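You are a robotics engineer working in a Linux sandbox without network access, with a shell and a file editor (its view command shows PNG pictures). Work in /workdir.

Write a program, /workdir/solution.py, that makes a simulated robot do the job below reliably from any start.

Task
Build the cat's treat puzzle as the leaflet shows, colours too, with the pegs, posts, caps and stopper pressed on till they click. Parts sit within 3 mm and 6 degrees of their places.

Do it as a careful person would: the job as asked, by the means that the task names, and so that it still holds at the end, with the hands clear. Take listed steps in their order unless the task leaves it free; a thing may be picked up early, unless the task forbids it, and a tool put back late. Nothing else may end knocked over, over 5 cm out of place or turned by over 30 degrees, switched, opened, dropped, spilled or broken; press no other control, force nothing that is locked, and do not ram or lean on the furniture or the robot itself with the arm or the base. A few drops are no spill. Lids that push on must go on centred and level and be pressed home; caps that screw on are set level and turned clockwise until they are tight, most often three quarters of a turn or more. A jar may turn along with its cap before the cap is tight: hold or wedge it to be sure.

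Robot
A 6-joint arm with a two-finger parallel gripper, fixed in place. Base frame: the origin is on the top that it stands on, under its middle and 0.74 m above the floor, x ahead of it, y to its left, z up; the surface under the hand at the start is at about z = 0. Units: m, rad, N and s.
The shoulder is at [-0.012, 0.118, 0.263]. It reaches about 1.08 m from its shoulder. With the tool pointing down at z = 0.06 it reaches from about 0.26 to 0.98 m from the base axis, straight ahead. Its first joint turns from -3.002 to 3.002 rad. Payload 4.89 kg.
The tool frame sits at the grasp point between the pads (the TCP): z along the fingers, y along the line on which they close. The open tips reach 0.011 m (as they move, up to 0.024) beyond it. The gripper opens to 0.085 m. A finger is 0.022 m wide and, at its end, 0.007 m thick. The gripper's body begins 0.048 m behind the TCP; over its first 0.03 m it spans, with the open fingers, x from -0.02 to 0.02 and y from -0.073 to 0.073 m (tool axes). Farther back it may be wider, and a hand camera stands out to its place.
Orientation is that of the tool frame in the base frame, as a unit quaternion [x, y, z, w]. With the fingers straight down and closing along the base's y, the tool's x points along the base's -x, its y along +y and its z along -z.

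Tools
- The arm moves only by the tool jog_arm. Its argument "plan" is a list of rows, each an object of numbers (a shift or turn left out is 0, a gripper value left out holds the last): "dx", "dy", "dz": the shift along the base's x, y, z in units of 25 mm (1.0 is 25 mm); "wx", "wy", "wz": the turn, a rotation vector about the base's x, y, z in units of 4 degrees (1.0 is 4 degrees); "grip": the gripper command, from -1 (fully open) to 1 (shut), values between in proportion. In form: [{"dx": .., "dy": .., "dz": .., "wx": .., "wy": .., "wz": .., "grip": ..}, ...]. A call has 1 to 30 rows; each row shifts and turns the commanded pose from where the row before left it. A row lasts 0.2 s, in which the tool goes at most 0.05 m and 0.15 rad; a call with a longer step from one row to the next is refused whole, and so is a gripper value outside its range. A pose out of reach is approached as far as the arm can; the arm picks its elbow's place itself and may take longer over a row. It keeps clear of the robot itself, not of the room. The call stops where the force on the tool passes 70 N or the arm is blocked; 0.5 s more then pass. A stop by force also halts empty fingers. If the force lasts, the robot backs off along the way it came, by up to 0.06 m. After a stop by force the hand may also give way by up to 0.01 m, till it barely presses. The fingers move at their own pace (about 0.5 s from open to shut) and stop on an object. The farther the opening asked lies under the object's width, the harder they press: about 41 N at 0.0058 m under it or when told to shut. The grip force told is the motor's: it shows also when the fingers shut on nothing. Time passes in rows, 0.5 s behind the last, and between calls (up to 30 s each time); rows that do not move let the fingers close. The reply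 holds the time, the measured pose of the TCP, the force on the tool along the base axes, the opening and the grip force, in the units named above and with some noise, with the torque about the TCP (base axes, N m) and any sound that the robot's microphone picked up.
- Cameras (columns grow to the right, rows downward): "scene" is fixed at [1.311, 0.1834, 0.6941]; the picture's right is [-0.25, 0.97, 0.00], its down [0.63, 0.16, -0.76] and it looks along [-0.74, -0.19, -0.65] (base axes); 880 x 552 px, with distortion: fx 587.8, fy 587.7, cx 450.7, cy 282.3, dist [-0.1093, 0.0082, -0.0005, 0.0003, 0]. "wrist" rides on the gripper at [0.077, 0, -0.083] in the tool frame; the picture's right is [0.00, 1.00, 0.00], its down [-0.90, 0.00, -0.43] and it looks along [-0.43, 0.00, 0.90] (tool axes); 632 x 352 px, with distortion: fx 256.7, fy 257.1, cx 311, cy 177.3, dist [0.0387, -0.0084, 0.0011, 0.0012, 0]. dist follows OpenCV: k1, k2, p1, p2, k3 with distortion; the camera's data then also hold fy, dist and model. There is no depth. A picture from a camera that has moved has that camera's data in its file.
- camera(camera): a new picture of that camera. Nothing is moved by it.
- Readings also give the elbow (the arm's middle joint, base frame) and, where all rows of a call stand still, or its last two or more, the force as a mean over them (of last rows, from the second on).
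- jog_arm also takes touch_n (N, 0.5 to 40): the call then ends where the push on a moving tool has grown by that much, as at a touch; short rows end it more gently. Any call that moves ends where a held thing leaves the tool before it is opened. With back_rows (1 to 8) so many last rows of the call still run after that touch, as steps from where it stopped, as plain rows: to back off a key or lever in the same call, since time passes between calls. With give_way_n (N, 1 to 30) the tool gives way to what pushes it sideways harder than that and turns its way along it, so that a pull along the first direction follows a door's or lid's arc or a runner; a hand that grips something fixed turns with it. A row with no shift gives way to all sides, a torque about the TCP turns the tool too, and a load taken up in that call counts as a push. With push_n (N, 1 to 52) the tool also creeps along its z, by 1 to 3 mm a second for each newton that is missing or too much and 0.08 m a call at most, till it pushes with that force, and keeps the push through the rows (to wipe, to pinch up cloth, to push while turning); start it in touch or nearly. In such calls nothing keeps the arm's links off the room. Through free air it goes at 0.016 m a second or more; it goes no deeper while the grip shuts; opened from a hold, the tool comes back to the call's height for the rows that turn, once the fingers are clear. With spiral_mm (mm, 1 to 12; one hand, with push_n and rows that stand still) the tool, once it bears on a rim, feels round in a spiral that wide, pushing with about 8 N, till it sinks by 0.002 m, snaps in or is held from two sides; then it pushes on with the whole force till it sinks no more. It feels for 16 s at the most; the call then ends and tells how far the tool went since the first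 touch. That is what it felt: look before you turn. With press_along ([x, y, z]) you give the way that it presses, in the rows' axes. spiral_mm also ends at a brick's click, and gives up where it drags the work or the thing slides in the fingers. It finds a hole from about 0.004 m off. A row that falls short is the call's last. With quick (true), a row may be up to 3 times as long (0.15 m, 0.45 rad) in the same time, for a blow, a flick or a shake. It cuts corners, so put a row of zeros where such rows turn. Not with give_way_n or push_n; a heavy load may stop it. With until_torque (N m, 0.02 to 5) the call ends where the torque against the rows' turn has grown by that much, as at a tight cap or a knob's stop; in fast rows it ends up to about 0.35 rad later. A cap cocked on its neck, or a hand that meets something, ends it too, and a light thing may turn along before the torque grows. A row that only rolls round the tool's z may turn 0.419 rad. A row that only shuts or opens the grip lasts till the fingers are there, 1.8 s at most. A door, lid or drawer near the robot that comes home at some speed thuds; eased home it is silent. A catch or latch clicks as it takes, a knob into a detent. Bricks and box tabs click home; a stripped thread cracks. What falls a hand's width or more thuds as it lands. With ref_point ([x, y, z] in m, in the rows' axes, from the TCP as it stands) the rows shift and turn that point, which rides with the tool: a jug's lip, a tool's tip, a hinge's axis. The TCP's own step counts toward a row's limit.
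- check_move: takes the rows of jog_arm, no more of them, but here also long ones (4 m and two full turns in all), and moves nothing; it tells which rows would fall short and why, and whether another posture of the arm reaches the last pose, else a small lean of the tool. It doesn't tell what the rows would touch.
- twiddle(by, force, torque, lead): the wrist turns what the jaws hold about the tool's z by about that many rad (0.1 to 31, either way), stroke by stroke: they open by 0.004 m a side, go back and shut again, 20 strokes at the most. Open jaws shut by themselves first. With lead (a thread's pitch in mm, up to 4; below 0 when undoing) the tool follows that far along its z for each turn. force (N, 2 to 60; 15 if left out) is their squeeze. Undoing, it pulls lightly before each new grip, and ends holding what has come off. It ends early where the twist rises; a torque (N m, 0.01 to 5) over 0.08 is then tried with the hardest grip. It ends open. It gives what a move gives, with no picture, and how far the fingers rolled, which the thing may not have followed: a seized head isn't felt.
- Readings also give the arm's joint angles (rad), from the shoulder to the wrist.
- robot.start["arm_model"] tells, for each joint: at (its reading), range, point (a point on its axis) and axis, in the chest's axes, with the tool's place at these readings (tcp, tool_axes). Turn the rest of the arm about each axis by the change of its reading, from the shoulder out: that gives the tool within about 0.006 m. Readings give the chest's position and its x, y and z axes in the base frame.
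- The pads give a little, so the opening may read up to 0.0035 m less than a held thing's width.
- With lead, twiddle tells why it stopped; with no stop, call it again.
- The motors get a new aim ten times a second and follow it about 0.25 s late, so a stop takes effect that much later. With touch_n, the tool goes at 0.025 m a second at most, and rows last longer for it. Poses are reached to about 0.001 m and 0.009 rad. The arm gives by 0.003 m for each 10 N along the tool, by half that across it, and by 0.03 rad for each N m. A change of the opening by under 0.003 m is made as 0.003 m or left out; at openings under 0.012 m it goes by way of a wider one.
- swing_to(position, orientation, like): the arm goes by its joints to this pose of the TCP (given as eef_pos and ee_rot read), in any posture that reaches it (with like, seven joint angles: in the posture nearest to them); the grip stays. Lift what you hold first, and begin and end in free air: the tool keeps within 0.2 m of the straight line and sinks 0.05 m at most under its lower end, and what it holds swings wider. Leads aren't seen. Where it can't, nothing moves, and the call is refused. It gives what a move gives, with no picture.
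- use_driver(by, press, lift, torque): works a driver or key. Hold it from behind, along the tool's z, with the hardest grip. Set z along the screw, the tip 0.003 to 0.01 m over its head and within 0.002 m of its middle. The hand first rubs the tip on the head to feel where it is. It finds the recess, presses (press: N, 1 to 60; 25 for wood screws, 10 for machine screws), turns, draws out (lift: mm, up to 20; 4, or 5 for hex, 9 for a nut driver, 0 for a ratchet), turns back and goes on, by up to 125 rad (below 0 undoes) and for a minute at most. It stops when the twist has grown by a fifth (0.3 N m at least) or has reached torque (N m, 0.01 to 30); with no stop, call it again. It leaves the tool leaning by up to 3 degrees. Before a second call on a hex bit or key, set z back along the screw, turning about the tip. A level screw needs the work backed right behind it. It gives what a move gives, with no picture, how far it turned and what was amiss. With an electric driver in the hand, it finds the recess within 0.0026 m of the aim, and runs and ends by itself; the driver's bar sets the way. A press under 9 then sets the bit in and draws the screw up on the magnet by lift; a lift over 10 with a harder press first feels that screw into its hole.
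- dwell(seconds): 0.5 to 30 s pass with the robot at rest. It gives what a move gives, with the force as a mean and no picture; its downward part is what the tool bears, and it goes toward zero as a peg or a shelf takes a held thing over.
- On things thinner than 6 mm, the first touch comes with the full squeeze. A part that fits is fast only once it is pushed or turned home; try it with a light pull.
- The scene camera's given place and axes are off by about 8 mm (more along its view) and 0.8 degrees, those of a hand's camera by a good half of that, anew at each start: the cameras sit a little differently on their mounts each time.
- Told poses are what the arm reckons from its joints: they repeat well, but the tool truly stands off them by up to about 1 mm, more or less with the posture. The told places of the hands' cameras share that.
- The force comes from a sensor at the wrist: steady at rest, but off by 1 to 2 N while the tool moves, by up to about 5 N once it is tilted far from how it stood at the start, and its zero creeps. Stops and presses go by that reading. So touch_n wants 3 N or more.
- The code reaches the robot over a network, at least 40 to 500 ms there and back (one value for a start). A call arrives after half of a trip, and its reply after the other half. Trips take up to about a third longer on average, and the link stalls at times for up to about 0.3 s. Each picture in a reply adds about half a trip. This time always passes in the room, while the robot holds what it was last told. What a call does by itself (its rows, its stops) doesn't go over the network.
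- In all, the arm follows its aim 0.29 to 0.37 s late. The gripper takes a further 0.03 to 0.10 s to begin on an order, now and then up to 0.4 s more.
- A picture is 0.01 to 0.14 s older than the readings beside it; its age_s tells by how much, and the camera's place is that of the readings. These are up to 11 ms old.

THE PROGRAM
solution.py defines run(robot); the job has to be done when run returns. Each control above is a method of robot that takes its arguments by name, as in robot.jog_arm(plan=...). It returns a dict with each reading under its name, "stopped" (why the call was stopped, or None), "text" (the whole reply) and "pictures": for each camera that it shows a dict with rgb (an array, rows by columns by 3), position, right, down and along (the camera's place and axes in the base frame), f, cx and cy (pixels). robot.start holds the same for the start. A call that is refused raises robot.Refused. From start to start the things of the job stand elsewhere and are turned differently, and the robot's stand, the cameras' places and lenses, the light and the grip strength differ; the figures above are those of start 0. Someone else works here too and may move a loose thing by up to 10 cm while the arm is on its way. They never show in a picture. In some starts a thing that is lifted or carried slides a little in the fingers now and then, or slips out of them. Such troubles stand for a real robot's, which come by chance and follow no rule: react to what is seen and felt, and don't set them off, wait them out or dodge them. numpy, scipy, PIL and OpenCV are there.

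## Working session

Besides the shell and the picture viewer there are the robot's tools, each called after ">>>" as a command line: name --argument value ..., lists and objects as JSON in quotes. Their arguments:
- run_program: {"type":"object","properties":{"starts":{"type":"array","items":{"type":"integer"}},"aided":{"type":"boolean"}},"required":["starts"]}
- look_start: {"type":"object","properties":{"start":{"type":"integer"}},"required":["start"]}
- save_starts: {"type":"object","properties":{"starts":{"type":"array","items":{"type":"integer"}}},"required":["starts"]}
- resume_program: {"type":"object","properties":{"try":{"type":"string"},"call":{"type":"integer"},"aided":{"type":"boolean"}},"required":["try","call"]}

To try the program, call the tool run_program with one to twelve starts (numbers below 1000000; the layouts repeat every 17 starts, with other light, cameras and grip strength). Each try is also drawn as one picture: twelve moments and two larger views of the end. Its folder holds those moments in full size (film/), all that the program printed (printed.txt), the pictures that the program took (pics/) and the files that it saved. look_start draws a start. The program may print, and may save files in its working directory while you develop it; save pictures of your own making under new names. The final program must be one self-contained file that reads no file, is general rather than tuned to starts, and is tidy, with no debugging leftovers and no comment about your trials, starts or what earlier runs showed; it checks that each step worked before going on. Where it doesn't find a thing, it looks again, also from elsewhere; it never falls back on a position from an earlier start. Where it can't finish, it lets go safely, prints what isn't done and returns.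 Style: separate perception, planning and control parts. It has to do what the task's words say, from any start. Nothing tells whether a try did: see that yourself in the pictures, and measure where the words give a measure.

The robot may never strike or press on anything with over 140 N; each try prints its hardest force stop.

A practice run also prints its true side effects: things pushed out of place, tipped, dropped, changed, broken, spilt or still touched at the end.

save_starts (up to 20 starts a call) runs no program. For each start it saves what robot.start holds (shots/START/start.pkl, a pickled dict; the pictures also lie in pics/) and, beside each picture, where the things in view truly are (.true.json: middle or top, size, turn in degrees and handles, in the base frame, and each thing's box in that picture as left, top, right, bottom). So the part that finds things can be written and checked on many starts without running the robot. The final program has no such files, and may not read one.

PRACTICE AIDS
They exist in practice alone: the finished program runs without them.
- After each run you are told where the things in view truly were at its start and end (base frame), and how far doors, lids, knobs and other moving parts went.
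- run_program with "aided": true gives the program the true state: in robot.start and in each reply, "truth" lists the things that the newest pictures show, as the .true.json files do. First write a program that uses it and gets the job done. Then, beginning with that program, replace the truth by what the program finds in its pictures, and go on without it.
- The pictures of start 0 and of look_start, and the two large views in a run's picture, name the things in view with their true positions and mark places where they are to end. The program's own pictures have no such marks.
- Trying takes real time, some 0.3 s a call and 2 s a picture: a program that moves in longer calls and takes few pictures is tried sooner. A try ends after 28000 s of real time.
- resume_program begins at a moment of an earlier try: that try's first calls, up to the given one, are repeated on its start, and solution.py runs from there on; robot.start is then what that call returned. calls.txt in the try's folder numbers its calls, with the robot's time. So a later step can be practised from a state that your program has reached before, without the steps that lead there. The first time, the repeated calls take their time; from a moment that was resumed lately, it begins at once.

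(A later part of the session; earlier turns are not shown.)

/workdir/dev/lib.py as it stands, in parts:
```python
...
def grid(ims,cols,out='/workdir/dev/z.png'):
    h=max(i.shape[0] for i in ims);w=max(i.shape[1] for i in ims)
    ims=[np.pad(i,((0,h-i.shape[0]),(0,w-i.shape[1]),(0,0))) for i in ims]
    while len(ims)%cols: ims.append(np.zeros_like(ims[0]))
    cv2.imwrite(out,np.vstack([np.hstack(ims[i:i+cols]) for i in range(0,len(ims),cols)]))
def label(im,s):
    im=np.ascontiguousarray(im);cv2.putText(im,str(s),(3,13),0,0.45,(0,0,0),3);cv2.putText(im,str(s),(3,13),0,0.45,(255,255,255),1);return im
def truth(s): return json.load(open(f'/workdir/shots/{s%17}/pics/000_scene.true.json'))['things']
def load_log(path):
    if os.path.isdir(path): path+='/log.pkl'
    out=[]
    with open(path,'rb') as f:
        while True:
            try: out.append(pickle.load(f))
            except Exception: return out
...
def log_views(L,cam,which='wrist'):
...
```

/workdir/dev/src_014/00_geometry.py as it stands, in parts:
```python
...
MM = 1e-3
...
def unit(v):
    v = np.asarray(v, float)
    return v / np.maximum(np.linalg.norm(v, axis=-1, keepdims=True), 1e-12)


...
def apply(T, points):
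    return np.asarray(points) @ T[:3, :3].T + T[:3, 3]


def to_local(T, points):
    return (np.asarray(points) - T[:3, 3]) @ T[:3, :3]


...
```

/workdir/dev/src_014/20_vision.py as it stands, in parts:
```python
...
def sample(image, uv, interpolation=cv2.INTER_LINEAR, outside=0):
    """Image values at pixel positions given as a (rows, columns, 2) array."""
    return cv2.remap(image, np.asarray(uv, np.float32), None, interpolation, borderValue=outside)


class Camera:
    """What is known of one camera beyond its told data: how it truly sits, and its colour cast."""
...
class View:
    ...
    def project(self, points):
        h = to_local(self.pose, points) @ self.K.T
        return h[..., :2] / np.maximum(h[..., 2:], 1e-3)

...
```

View /workdir/dev/z.png

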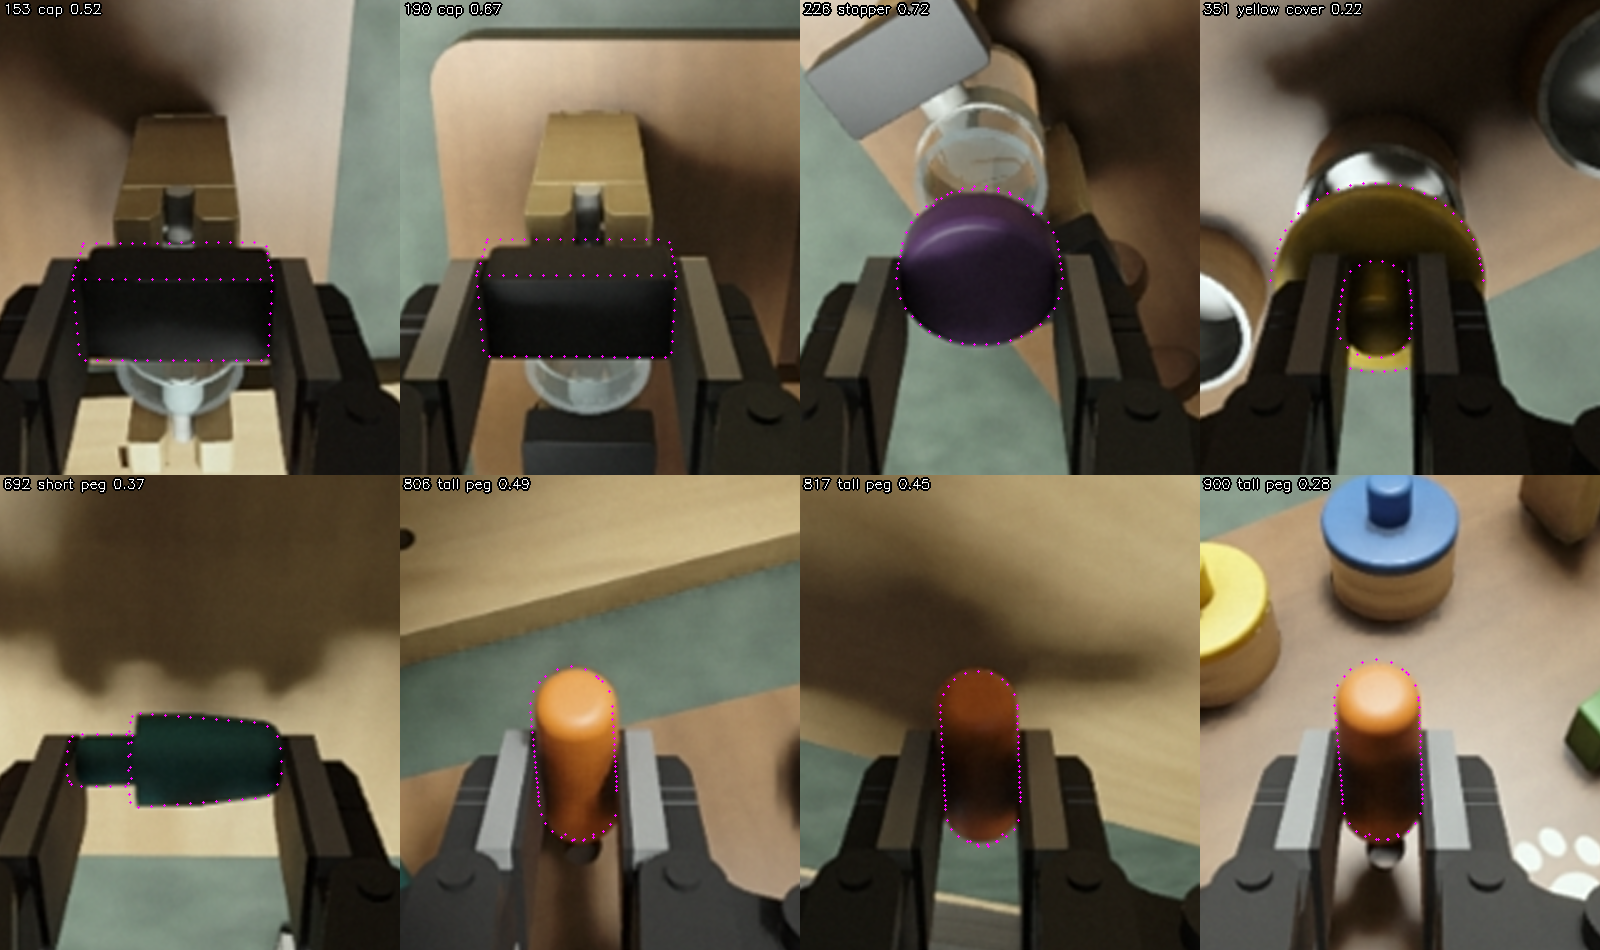

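```bash
cd /workdir; awk -F'[][]' '$2>=480' runs/014_start11/printed.txt | grep -vE "track |load |aim error|verify [0-9]|refit" | cut -c1-130 | sed 's/stopped in row 5: //' | head -120
```

```text
[486]   take short peg tilt 89 [ 164.69 -632.75    9.  ]
[494]    pick w 40 open 56 cost 5.8 lean 1 to None
[496]       hover 0.68 0.66 72 [-0.15  0.17 -0.02] 9.4
[499]       grip 40.1 [0.82 0.02 0.51] [ 0.29  0.08 -0.06]
[502]    park [ 111.68 -405.82   27.16] tilt 90 cost 8.4 lean 10
[505]       down [ 0.43  0.24 -0.66] [-0.1 -0.3  0.4]
[519]   take short peg tilt 89 [ 109.86 -406.32   27.4 ]
[524]    pick w 18 open 34 cost 7.1 lean 39 to (-46, -76, 10)
[527]       hover 0.42 0.0 64 [-0.04  0.06 -0.07] 17.0
[527] setback: the short peg has moved
[538] setback: the short peg is not where it was
[546]   take short peg tilt 88 [  84.41 -627.2    10.19]
[555]    pick w 40 open 56 cost 8.6 lean 2 to None
[557]       hover 0.61 0.49 70 [ 0.54  0.37 -0.52] 10.2
[560]       grip 40.1 [-0.35  0.3   0.28] [-0.43  0.28 -0.14]
[562] REFUSED jog_arm row 2 steps farther than a row can; nothing moved
[562] setback: a move was refused (row 2 steps farther than a row can; nothing moved)
[563] REFUSED jog_arm row 2 steps farther than a row can; nothing moved
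[563] setback: a move was refused (row 2 steps farther than a row can; nothing moved)
[564] REFUSED jog_arm row 2 steps farther than a row can; nothing moved
[564] setback: a move was refused (row 2 steps farther than a row can; nothing moved)
[565] REFUSED jog_arm row 2 steps farther than a row can; nothing moved
[565] setback: a move was refused (row 2 steps farther than a row can; nothing moved)
[566] REFUSED jog_arm row 2 steps farther than a row can; nothing moved
[566] setback: a move was refused (row 2 steps farther than a row can; nothing moved)
[567] REFUSED jog_arm row 2 steps farther than a row can; nothing moved
[567] setback: a move was refused (row 2 steps farther than a row can; nothing moved)
[569]    park [ 230.55 -385.46   27.27] tilt 90 cost 6.1 lean 10
[572]       down [-0.11  0.24  0.24] [-0.5 -0.2  0.5]
[590]       verify again 0.69 187 [0.89 0.18 2.24] 0.6
[597] setback: the short peg is not where it was
[604]   take short peg tilt 88 [ 227.19 -379.53   27.17]
[609]    pick w 18 open 34 cost 8.3 lean 33 to (-92, -22, 10)
[610]       hover 0.65 0.51 59 [ 0.15 -0.02 -0.44] 19.7
[613]       grip 16.3 [0.2  0.57 0.37] [-0.27  0.28  0.66]
[616]    seat (-138, -76, 10) cost 2.4 lean 55
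[620]    seat (-138, -76, 10) cost 3.9 lean 57
[626]       touch 13.2 [ 0.2  0.  -0.4] False
[627]       SPIRAL 9.1 [-3.72  0.25] [-0.51 -1.56  7.31] False it sank and bears again, or is held from two side
[628] setback: the short peg did not go into its place
[631]    seat (-138, -76, 10) cost 3.9 lean 57
[636]       touch 16.3 [-0.1 -0.3  1. ] False
[637]       SPIRAL 15.7 [-1.44  4.63] [-0.83 -1.24  8.29] False the held thing left the tool; the commanded pose
[637] the short peg has slipped out
[638] setback: the short peg did not go into its place
[649]    hunt short peg [ 0.34 -0.56  0.  ] [(0.75, array([ 394.64, -487.2 ,   31.03]), 89)]
[656]   take short peg tilt 88 [ 174.57 -486.91   27.  ]
[659]    pick w 18 open 34 cost 7.7 lean 28 to (-46, -76, 10)
[660]       hover 0.6 0.47 60 [-0.1   0.09 -0.31] 31.4
[663]       grip 16.8 [-0.13  0.6   0.37] [ 0.02 -0.1   0.07]
[666]    seat (-46, -76, 10) cost 2.2 lean 61
[671]       touch 11.3 [-0.1  0.1  0.1] False
[672]       SPIRAL 7.0 [-3.87 -0.23] [-1.22 -0.58  7.85] False the held thing left the tool; the commanded pose 
[672] the short peg has slipped out
[673] setback: the short peg did not go into its place
[684]    hunt short peg [ 0.43 -0.56  0.  ] [(0.74, array([ 545.82, -537.99,   32.13]), 88)]
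[688]   take tall peg tilt 0 [ 232.62 -532.89   36.01]
[692]    pick w 18 open 34 cost 0.1 lean 0 to (-138, -22, 10)
[694]       hover 0.68 0.72 69 [-0.81 -0.51  0.07] 1.6
[698]       grip 17.5 [-0.54 -0.41  0.4 ] [ 0.59 -0.31  0.57]
[701]    seat (-138, -22, 10) cost 0.0 lean 0
[705]       touch 9.7 [ 2.7 -1.2  0.6] False
[706]       SPIRAL 4.6 [ 1.51 -0.11] [ 1.27 -0.4   7.29] False it sank and bears again, or is held from two side
[707] setback: the tall peg did not go into its place
[710]    seat (-138, -22, 10) cost 0.0 lean 0
[717]       touch 9.2 [0.3 0.3 1.4] False
[718]       SPIRAL 5.1 [ 1.77 -1.04] [0.86 0.12 7.03] False it sank and bears again, or is held from two sides; 
[719] setback: the tall peg did not go into its place
[722]    seat (-92, -76, 10) cost 0.0 lean 0
[726]       touch 9.2 [ 0.7 -0.2  0.8] False
[727]       SPIRAL 4.6 [ 1.3  -0.18] [ 0.81 -0.01  7.29] False it sank and bears again, or is held from two side
[728] setback: the tall peg did not go into its place
[731]    seat (-46, -22, 10) cost 0.0 lean 1
[736]       touch 9.8 [ 0.9 -0.6  0.3] False
[737]       SPIRAL 4.1 [0.13 0.73] [ 1.38 -0.84  7.8 ] False it sank and bears again, or is held from two sides;
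[738] setback: the tall peg did not go into its place
[746] setback: there is no clear way for the arm
[746] setback: there is no clear way for the arm
[746] setback: there is no clear way for the arm
[765]       verify again 0.54 196 [0.71 0.38 1.65] 0.7
[776]    hunt tall peg [ 0.14 -0.43  0.  ] [(0.85, array([ 110.62, -483.29,   26.9 ]), 93)]
[782]   take short peg tilt 91 [ 545.98 -538.08   31.85]
[789]    pick w 40 open 56 cost 5.8 lean 1 to None
[791]       hover 0.56 0.53 70 [-0.52  0.11 -0.77] 1.6
[795]       grip 40.3 [-0.07 -0.61  0.37] [ 0.27  0.07 -0.61]
[798]    park [ 790.77 -396.6    27.25] tilt 90 cost 7.9 lean 1
[802]       down [-0.24 -0.63 -0.01] [ 0.1 -0.1  0.2]
[813]   take short peg tilt 89 [ 393.54 -487.67   30.99]
[817]    pick w 18 open 34 cost 6.8 lean 49 to (-138, -76, 10)
[818]       hover 0.65 0.4 53 [-0.04 -0.03  0.11] 25.6
[821]       grip 16.8 [ 0.46 -0.7   0.57] [-0.29 -0.18 -0.31]
[824]    seat (-46, -76, 10) cost 1.0 lean 39
[829]    seat (-138, -76, 10) cost 0.6 lean 44
[832]       touch 8.8 [0.3 0.3 1.6] False
[833]       SPIRAL 6.3 [-2.82  2.21] [1.1  0.   7.47] False it sank and bears again, or is held from two sides; 
[834] setback: the short peg did not go into its place
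[837]    seat (-138, -76, 10) cost 0.6 lean 44
[843]    seat (-138, -76, 10) cost 0.9 lean 51
[848]       touch 8.6 [-0.2 -0.1  1.3] False
[849]       SPIRAL 7.7 [-1.   -0.09] [ 0.16 -0.1   7.75] False None
[850] setback: the short peg did not go into its place
[853]    seat (-92, -22, 10) cost 0.8 lean 51
[858]    seat (-92, -22, 10) cost 2.2 lean 62
[862]       touch 11.1 [0.4 0.2 2. ] False
[863]       SPIRAL 4.5 [4.28 2.32] [ 0.01 -1.09  8.28] False the held thing left the tool; the commanded pose is
[863] the short peg has slipped out
[864] setback: the short peg did not go into its place
[875]    hunt short peg [ 0.39 -0.51  0.  ] [(0.75, array([ 391.14, -436.94,   31.3 ]), 88)]
[881]   take short peg tilt 87 [ 788.8  -396.47   26.69]
[885]    pick w 18 open 34 cost 7.9 lean 32 to (-138, -76, 10)
[887]       hover 0.53 0.38 61 [ 0.34 -0.05 -0.6 ] 6.1
[891]       grip 16.8 [-0.25 -0.91 -0.02] [0.07 0.19 0.1 ]
[894]    seat (-138, -76, 10) cost 1.8 lean 57
[902]    park [ 222.1  -385.81   27.14] tilt 90 cost 7.9 lean 28
[905]       down [-0.27 -1.21 -0.05] [ 0.2 -0.1  0.4]
[916] setback: the short peg is not where it was
[923]   take tall peg tilt 93 [ 109.83 -482.62   26.51]
[930]    pick w 18 open 34 cost 5.7 lean 3 to None
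[931]       hover 0.71 0.71 82 [ 0.05 -0.28 -0.04] 10.8
[934]       grip 18.0 [ 0.43 -0.03 -0.19] [ 0.67  0.81 -0.24]
```

```bash
cd /workdir; cat src/70_survey.py; export OMP_NUM_THREADS=1; python - <<'EOF'
exec(open('/workdir/dev/lib.py').read())
L=load_log('runs/014_start6')
for k in (543,554,569,600,873):
    t=L[k][2]['text']; print(k,[l for l in t.split('\n') if 'since' in l or 'stopped' in l or 'heard' in l]); print({a:b for a,b in L[k][2].items() if 'since' in a})
EOF
```

```text
# ======================================================================================
# Control: looking for things, and keeping track of them
# ======================================================================================

HIGH = 0.49                     # a height of the wrist camera at which the hand clears everything on the table


class Surveyor:
    def __init__(self, pilot):
        self.pilot, self.hand, self.table = pilot, pilot.hand, pilot.table
        self.leaflet_in_scene = None
        self.last_seen = {}                     # kind of part -> where one was lost

    def survey(self):
        """Finds all things; gives the leaflet's steps."""
        hand = self.hand
        hand.follow([glide(hand.tool, shifted(hand.tool, Z * max(HIGH - 0.09 - hand.tool[2, 3], 0.01)))])
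        high, near = self.retried(self.calibrate)
        steps = leaflet_steps(*self.read_leaflet())
        self.map_parts(high, near)
        return steps

    @staticmethod
    def retried(action, times=4):
        for _ in range(times - 1):
            try:
                return action()
            except Setback as setback:
                print(f"{setback}; looking again")
        return action()

    def look_down(self, point, yaws=None):
        return self.pilot.look(eyes_near(np.r_[point[:2], HIGH]), square_grid(0.15, 0.15) + point * (1, 1, 0), yaws)

    def ring_views(self):
        board = self.table.board.pose
        return [v for spot in ((-0.3, -0.1), (-0.3, 0.25), (0.3, 0.25), (0.3, -0.1)) for v in self.look_down(apply(board, (*spot, 0)))]

    def board_guesses(self):
        if self.table.board:
            yield self.table.board.centre
        for guess in find_slab(BOARD, [self.hand.scene_view()], np.array([0.35, 0]), 0.8, count=12)[:3]:
            yield guess.centre
        for bearing in np.array([0, -40, 40, -80, 80, -110, 110]) * DEG:
            yield 0.6 * np.array([np.cos(bearing), np.sin(bearing), 0])

    def spot_board(self):
        """Finds the board from high above; gives that view."""
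        for guess in self.board_guesses():
            for view in self.look_down(guess):
                best = find_slab(BOARD, [view], guess, 0.3)[0]
                print("   board", round(best.score, 2), best.pose[:3, 3] * 1e3, yaw_of(best.pose) / DEG)  # DEV
                if best.score > (0.35 if self.table.seated else 0.45):
                    self.table.board = Thing(BOARD, levelled(best.pose))
                    return view
        raise Setback("the board was not found")

    def calibrate_on(self, views):
        board = calibrate(self.hand.wrist_camera, views, levelled(self.table.board.pose))
        self.table.board = board
        checks = [judged(BOARD, board.pose, [view], self.table.besides(board)) for view in views]
        print("   calibrated", round(board.score, 2), board.pose[:3, 3] * 1e3, self.hand.wrist_camera.mount[:3, 3] / MM, np.array([c.score for c in checks]))  # DEV
        if len(views) < 3 or any(check.score < 0.4 and check.seen > 150 for check in checks):
            raise Setback("the views of the board disagree")

    def calibrate(self):
        """Finds the board, the leaflet and how the wrist camera sits; gives the high and the near views."""
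        hand, table = self.hand, self.table
        hand.wrist_camera = Camera()
        high = [self.spot_board()]
        yaw, way = lean_and_yaw(hand.tool[:3, :3])[1], np.sign(hand.arm.solve([hand.tool])[1][0, 5])
        turns = yaw + way * np.array([75, 150, 225]) * DEG
        for turn in turns:
            high += self.look_down(table.board.centre + rot(Z * turn) @ (-0.08, 0, 0), turn + np.array([0, -0.4, 0.4]))
        self.calibrate_on(high)
        if not table.leaflet:
            self.find_leaflet(high)
        near = []
        for (x, y, z), turn in zip(((-0.12, -0.03, 0.215), (0, -0.07, 0.24), (0.12, -0.03, 0.215)), turns[::-1] - 0.5 * way):
            points = apply(table.board.pose, square_grid(0.06, 0.06) + (x * 0.6, 0, 0.02))
            near += self.pilot.look(eyes_near(apply(table.board.pose, (x, y, z))), points, turn + np.array([0, -0.4, 0.4]))
        self.calibrate_on(high + near)
        return high, near

    def leaflet_guesses(self, views):
        board = self.table.board
        guesses = find_slab(LEAFLET, [self.hand.scene_view()], board.centre, 0.45, others=[board])[:2]
        guesses += find_slab(LEAFLET, views, board.centre, 0.45, others=[board])[:2] if views else []
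        yield from sorted(guesses, key=lambda guess: -guess.score)
        yield from find_slab(LEAFLET, views + self.ring_views(), board.centre, 0.55, others=[board])[:4]

    def find_leaflet(self, views):
        for guess in self.leaflet_guesses(views):
            face = apply(guess.pose, LEAFLET.surface[::260])
            for view in self.pilot.look(eyes_near(apply(guess.pose, (0, -0.2, HIGH))), face):
                best = find_slab(LEAFLET, [view], guess.pose[:3, 3], 0.09, yaw_of(guess.pose) + np.arange(-12, 13, 4) * DEG, count=4)[0]
                print("   leaflet", round(guess.score, 2), round(best.score, 2), best.pose[:3, 3] * 1e3, yaw_of(best.pose) / DEG)  # DEV
                if best.score > 0.45:
                    self.table.leaflet = best
                    self.leaflet_in_scene = self.leaflet_near(best, self.hand.scene_view(), 0.06)
                    balance_white(view.camera, [view], best)
                    return
        raise Setback("the leaflet was not found")

    @staticmethod
    def leaflet_near(leaflet, scene, reach):
        return find_slab(LEAFLET, [scene], leaflet.pose[:3, 3], reach, yaw_of(leaflet.pose) + np.arange(-28, 29, 4) * DEG, count=3)[0]

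    def watch_leaflet(self):
        """Finds the leaflet anew if the fixed camera shows that it has moved."""
        scene, before = self.hand.scene_view(), self.leaflet_in_scene
        here = fit(LEAFLET, before.pose, [scene], stiffness((3, 3, 1), (0.2, 0.2, 1)))
        if here.score < 0.45:
            now = self.leaflet_near(before, scene, 0.13)
            if now.score > max(here.score + 0.15, 0.45) and gap(now.pose, before.pose)[0] > 0.012:
                print("   leaflet moved", round(here.score, 2), round(now.score, 2), (now.pose - before.pose)[:3, 3] * 1e3)  # DEV
                self.table.leaflet.pose = levelled(now.pose @ inverse(before.pose) @ self.table.leaflet.pose)
                self.leaflet_in_scene = now

    def read_leaflet(self):
        for distance, aside, lift in ((0.17, 0, 0.7), (0.2, -0.4, 1.2), (0.2, 0.4, 1.2), (0.26, 0, 0.4), (0.15, 0, 1.5)):
            plan = plan_pose(self.table.leaflet)
            eye = plan[:3, 3] + distance * unit(plan[:3, 2] + aside * plan[:3, 0] + lift * Z)
            for view in self.pilot.look(eyes_near(eye), apply(plan, square_grid(0.05, 0.05))):
                colours = read_plan(view, self.table.leaflet)
                print("   plan", colours)  # DEV
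                if colours:
                    return colours
            self.find_leaflet([])
        raise Setback("the leaflet could not be read")

    def tray_guesses(self, views):
        for extra in (lambda: [], self.ring_views):
            views = views + extra()
            for _ in range(2):
                yield from find_slab(TRAY, views, self.table.board.centre, 0.5, np.arange(0, 180, 4) * DEG, self.table.slabs)[:1]
            yield from find_slab(TRAY, views, self.table.board.centre, 0.5, np.arange(0, 180, 4) * DEG, self.table.slabs)[1:3]

    def map_parts(self, high, near):
        """Finds the trays, and the loose parts on and beside them."""
        table, views = self.table, list(near)
        table.trays, table.loose = [], []
        for guess in self.tray_guesses(high):
            if any(np.linalg.norm(guess.centre - tray.centre) < 0.15 for tray in table.trays):
                continue
            over = self.pilot.look_over(guess.pose)
            if over:
                tray = find_slab(TRAY, over, guess.centre, 0.06, yaw_of(guess.pose) + np.arange(-8, 9, 4) * DEG, count=4)[0]
                print("   tray", round(guess.score, 2), round(tray.score, 2), to_local(table.board.pose, tray.pose[:3, 3]) * 1e3, len(over))  # DEV
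                views += over
                table.trays += [tray] * (tray.score > 0.4)
            if len(table.trays) == 2:
                break
        centres = [apply(slab.pose, (x, y, 0)) for slab in (table.board, *table.trays) for x in (-0.07, 0.07) for y in (-0.08, 0.08)]
        table.search(views, tiles_near(centres, 0.15), list(KIT))
        print("   parts", [(t.shape.name, round(t.score, 2), round(t.tilt / DEG)) for t in table.loose if t.score < 0.6 or t.tilt > 0.1], "missing", [s.name for s in KIT if table.missing(s)])  # DEV

    def resurvey(self):
        """Finds the board, the trays and the loose parts anew."""
        high = [self.spot_board()]
        for side in (-0.15, 0.15):
            high += self.look_down(apply(self.table.board.pose, (side, 0, 0)))
        self.track(self.table.board, high)
        self.map_parts(high, [])

    def track(self, slab, views, others=()):
        """Fits the board or a tray to new views; tells whether it is still about where it was."""
        others = self.table.besides(slab) + list(others)
        prior = stiffness((1.5, 1.5, 0.15), (0.03, 0.03, 0.6))
        now = fit(slab.shape, levelled(slab.pose), views, prior, others, (7, 5, 3, 2, 1.5))
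        print("      track", slab.shape.name, round(now.score, 2), round(now.seen), (now.pose - slab.pose)[:3, 3] * 1e3, round(wrap(yaw_of(now.pose) - yaw_of(slab.pose)) / DEG, 2))  # DEV
        if now.score > 0.4:
            slab.pose = now.pose
        return now.score > 0.3 or now.seen < 60

    def refresh(self, views, point, target=None):
        """Fits what lies round a point to new views, and drops the parts that are gone from there; gives their kinds."""
        table, gone = self.table, []
        for slab in (table.board, *table.trays):
            if slab.distance(point[None])[0] < 0.06 and not self.track(slab, views):
                print(f"the {slab.shape.name} has moved")
                self.resurvey()
                raise Setback("things have been moved")
        for part in [t for t in table.loose if np.linalg.norm(t.centre - point) < 0.1]:
            showing = views_of(part.centre, views)
            if len(showing) < 2 and part is not target:
                continue
            now = table.refined(part.shape, part.pose, showing, table.besides(part))
            if part is target or now.score < 0.5: print("      refit", part.shape.name, round(now.score, 2), round(now.seen), (now.centre - part.centre) * 1e3, "tilt", round(now.tilt / DEG, 1))  # DEV
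            if now.score > (LIKELY if part is target else SURE):
                part.pose, part.score = now.pose, now.score
            elif part is target or now.score < LOST and now.seen > 80:
                self.lose(part)
                gone.append(part.shape)
        return gone

    def lose(self, part):
        if part in self.table.loose:
            self.table.loose.remove(part)
        self.last_seen[part.shape] = part.centre

    def examine(self, part):
        """Looks closely at a part and round it; gives the views, or None if it is not there."""
        views = self.pilot.look_round(part.centre, 2 if part.tilt < 5 * DEG else 3, self.table.besides(part))
        gone = self.refresh(views, part.centre, part)
        if gone:
            self.table.search(views, tiles_near([part.centre], 0.1), gone)
        return views if part in self.table.loose else None

    def hunt(self, shape):
        """Looks for a missing part: first where one was lost, then farther and farther away."""
        table = self.table
        origin = self.last_seen.get(shape, table.board.centre) * (1, 1, 0)
        around = [spot for spot in apply(levelled(table.board.pose), lattice((-0.8, -0.55, 0), (0.8, 0.55, 0), 0.26))
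                  if 0.2 < np.linalg.norm(spot[:2] - self.hand.arm.shoulder[:2]) < 1.0 and table.leaflet.distance(spot[None])[0] > 0.03]
        for spot in [origin] + sorted(around, key=lambda spot: np.linalg.norm(spot - origin))[:14]:
            known = list(table.loose)
            views = self.pilot.look_over(flat_pose(*spot, yaw_of(table.board.pose)))
            self.refresh(views, spot)
            table.search(views, tiles_near([spot], 0.15), [shape])
            print("   hunt", shape.name, spot, [(round(t.score, 2), t.centre * 1e3, round(t.tilt / DEG)) for t in table.loose if t not in known])  # DEV
            for part in [t for t in table.loose if t not in known]:
                if part.score < SURE:
                    self.examine(part)
            if any(t.shape is shape and t not in known for t in table.loose):
                return True
        return False

    def find_spots(self, point):
        """Free spots on the trays, those on the nearer tray first."""
        spots = []
        for tray in sorted(self.table.trays, key=lambda tray: np.linalg.norm(tray.centre - point)):
            views = self.pilot.look_over(tray.pose, ((0, -1), (0, 1))) if len(spots) < 2 else []
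            spots += free_spots(self.table, tray, views) if views else []
        return spots
543 ['the tool went since the first touch: [-0.002, 0.0003, -0.0022]', 'stopped in row 5: it sank and bears again, or is held from two sides; the commanded pose is now the measured one']
{'the tool went since the first touch': [-0.002, 0.0003, -0.0022]}
554 ['the tool went since the first touch: [0.0019, -0.0024, -0.0008]']
{'the tool went since the first touch': [0.0019, -0.0024, -0.0008]}
569 ['the tool went since the first touch: [-0.0014, 0.0059, -0.0068]', 'stopped in row 5: the held thing left the tool; the commanded pose is now the measured one']
{'the tool went since the first touch': [-0.0014, 0.0059, -0.0068]}
600 ['the tool went since the first touch: [0.001, -0.0013, -0.0039]', 'stopped in row 5: it sank and bears again, or is held from two sides; the commanded pose is now the measured one']
{'the tool went since the first touch': [0.001, -0.0013, -0.0039]}
873 ['heard: snap']
{}
```

```bash
cd /workdir; cat > dev/pics.py <<'EOF'
exec(open('/workdir/dev/lib.py').read())
# usage: pics.py RUN cols scale call call ...   (a-b = all wrist pictures in that range)
L=load_log(sys.argv[1]);cols,k=int(sys.argv[2]),float(sys.argv[3]);ims=[]
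for a in sys.argv[4:]:
    lo,hi=(a.split('-')*2)[:2]
    for i in range(int(lo),int(hi)+1):
        n,_,r=L[i]
        if n=='camera' and isinstance(r,dict):
            for c,p in r['pictures'].items():
                if c=='wrist' or lo==hi:
                    ims.append(label(cv2.resize(cv2.imdecode(p['rgb'],1)[:,:,::-1],None,fx=k,fy=k,interpolation=cv2.INTER_AREA if k<1 else cv2.INTER_CUBIC),i))
grid(ims,cols);print(len(ims))
EOF
export OMP_NUM_THREADS=1; python dev/pics.py runs/014_start11 4 0.62 515-538 906-916; python - <<'EOF'
import json
for s in (6,11):
    for t in json.load(open(f'/workdir/shots/{s}/pics/000_scene.true.json'))['things']:
        if 'peg' in t['name']: print({k:v for k,v in t.items() if k!='box'})
EOF
```

```text
9
{'name': 'tall peg', 'centre': [0.095, -0.592, 0.036], 'size': [0.018, 0.018, 0.06], 'yaw': -1.0, 'tilt': 0, 'foot_top_z': [0.006, 0.066]}
{'name': 'short peg', 'centre': [0.096, -0.538, 0.026], 'size': [0.018, 0.018, 0.04], 'yaw': -1.0, 'tilt': 0, 'foot_top_z': [0.006, 0.046]}
{'name': 'tall peg', 'centre': [0.156, -0.539, 0.036], 'size': [0.018, 0.018, 0.06], 'yaw': -1.0, 'tilt': 0, 'foot_top_z': [0.006, 0.066]}
{'name': 'short peg', 'centre': [0.155, -0.593, 0.026], 'size': [0.018, 0.018, 0.04], 'yaw': -1.0, 'tilt': 0, 'foot_top_z': [0.006, 0.046]}
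{'name': 'tall peg', 'centre': [0.216, -0.54, 0.036], 'size': [0.018, 0.018, 0.06], 'yaw': -1.0, 'tilt': 0, 'foot_top_z': [0.006, 0.066]}
{'name': 'short peg', 'centre': [0.291, -0.597, 0.009], 'size': [0.018, 0.018, 0.04], 'yaw': -84.0, 'tilt': 90, 'foot_top_z': [0.0, 0.018]}
{'name': 'tall peg', 'centre': [0.112, -0.587, 0.036], 'size': [0.018, 0.018, 0.06], 'yaw': 0.0, 'tilt': 0, 'foot_top_z': [0.006, 0.066]}
{'name': 'short peg', 'centre': [0.112, -0.533, 0.026], 'size': [0.018, 0.018, 0.04], 'yaw': 0.0, 'tilt': 0, 'foot_top_z': [0.006, 0.046]}
{'name': 'tall peg', 'centre': [0.172, -0.533, 0.036], 'size': [0.018, 0.018, 0.06], 'yaw': 0.0, 'tilt': 0, 'foot_top_z': [0.006, 0.066]}
{'name': 'short peg', 'centre': [0.164, -0.632, 0.009], 'size': [0.018, 0.018, 0.04], 'yaw': 180.0, 'tilt': 90, 'foot_top_z': [0.0, 0.018]}
{'name': 'tall peg', 'centre': [0.232, -0.533, 0.036], 'size': [0.018, 0.018, 0.06], 'yaw': 0.0, 'tilt': 0, 'foot_top_z': [0.006, 0.066]}
{'name': 'short peg', 'centre': [0.085, -0.626, 0.009], 'size': [0.018, 0.018, 0.04], 'yaw': 9.0, 'tilt': 90, 'foot_top_z': [0.0, 0.018]}
```

View /workdir/dev/z.png

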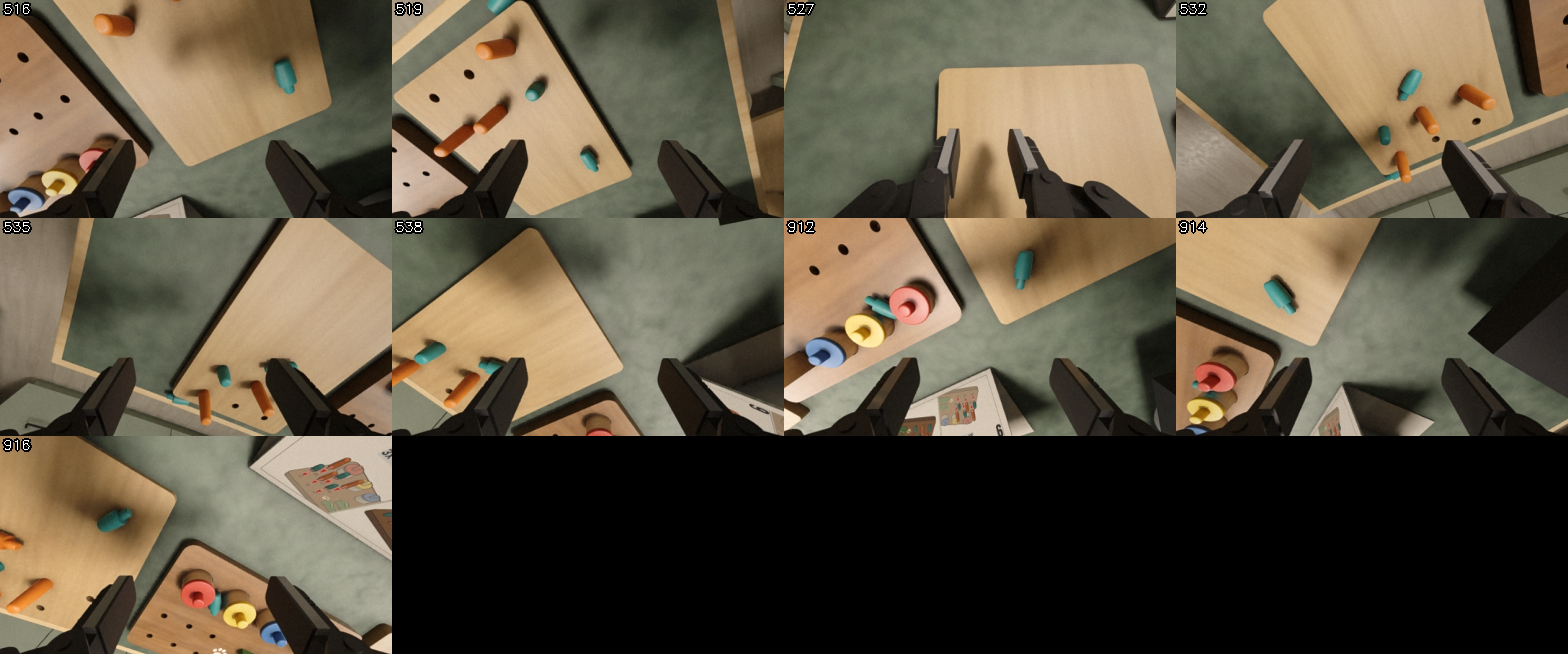

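```bash
cd /workdir; export OMP_NUM_THREADS=1; python - <<'EOF'
exec(open('/workdir/dev/lib.py').read())
for s in range(17):
    print(s,[(t['name'][:1],t['tilt'],[round(z*1000) for z in t['foot_top_z']],round(t['centre'][2]*1000)) for t in truth(s) if 'peg' in t['name'] and t['tilt']>3])
# profile from in-hand side views
ims=[]
for run_,calls in (('runs/014_start6',(692,540)),('runs/014_start11',(503,570,800))):
    L=load_log(run_);caps=pickle.load(open(run_+'/loads.pkl','rb'))
    cam=Camera();cam.mount=caps[0]['mount'];cam.calibrated=True
    V={v.call:v for v in log_views(L,cam)}
    for c in caps:
        if c['call'] in calls:
            v=V[c['call']];T=v.tool@c['prior']
            e=to_local(T,v.eye);side=unit(np.cross(Z,e))
            k=10
            zz,rr=np.meshgrid(np.arange(-4*k,44*k)/k,np.arange(-12*k,12*k)/k)
            P=apply(T,(zz[...,None]*Z+rr[...,None]*side).reshape(-1,3)*MM)
            im=sample(v.rgb,v.project(P).reshape(zz.shape+(2,)),cv2.INTER_CUBIC)[:,:,::-1].copy()
            im=(255*(im/255.)**0.6).astype(np.uint8)
            for r in (-9,-7,-5,5,7,9): im[int((r+12)*k),::6]=(255,0,255)
            for z in range(0,41,4): im[::6,int((z+4)*k)]=(255,255,0)
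            ims.append(label(im,c['call']))
grid(ims,3)
EOF
```

```text
0 [('t', 93, [-4, 21], 8)]
1 [('t', 93, [-4, 21], 8)]
2 [('t', 93, [-4, 21], 8), ('s', 90, [0, 18], 9)]
3 [('t', 93, [-4, 21], 8), ('t', 93, [-4, 21], 8), ('s', 90, [-2, 20], 9)]
4 [('s', 90, [0, 18], 9), ('s', 90, [-2, 20], 9)]
5 [('t', 93, [-4, 21], 8), ('s', 90, [0, 18], 9)]
6 [('s', 90, [0, 18], 9)]
7 [('t', 93, [-4, 21], 8), ('s', 90, [0, 18], 9), ('s', 90, [0, 18], 9)]
8 [('t', 93, [-4, 21], 8), ('s', 90, [0, 18], 9)]
9 [('t', 93, [-4, 21], 8), ('s', 90, [0, 18], 9)]
10 [('t', 93, [-4, 21], 8), ('s', 90, [0, 18], 9)]
11 [('s', 90, [0, 18], 9), ('s', 90, [0, 18], 9)]
12 [('t', 93, [-4, 21], 8), ('s', 90, [-2, 20], 9), ('s', 90, [-2, 20], 9)]
13 []
14 [('s', 90, [0, 18], 9), ('s', 90, [0, 18], 9), ('s', 90, [-2, 20], 9)]
15 [('s', 90, [0, 18], 9), ('t', 93, [-4, 21], 8)]
16 [('t', 93, [-4, 21], 8), ('s', 90, [-4, 22], 9)]
```

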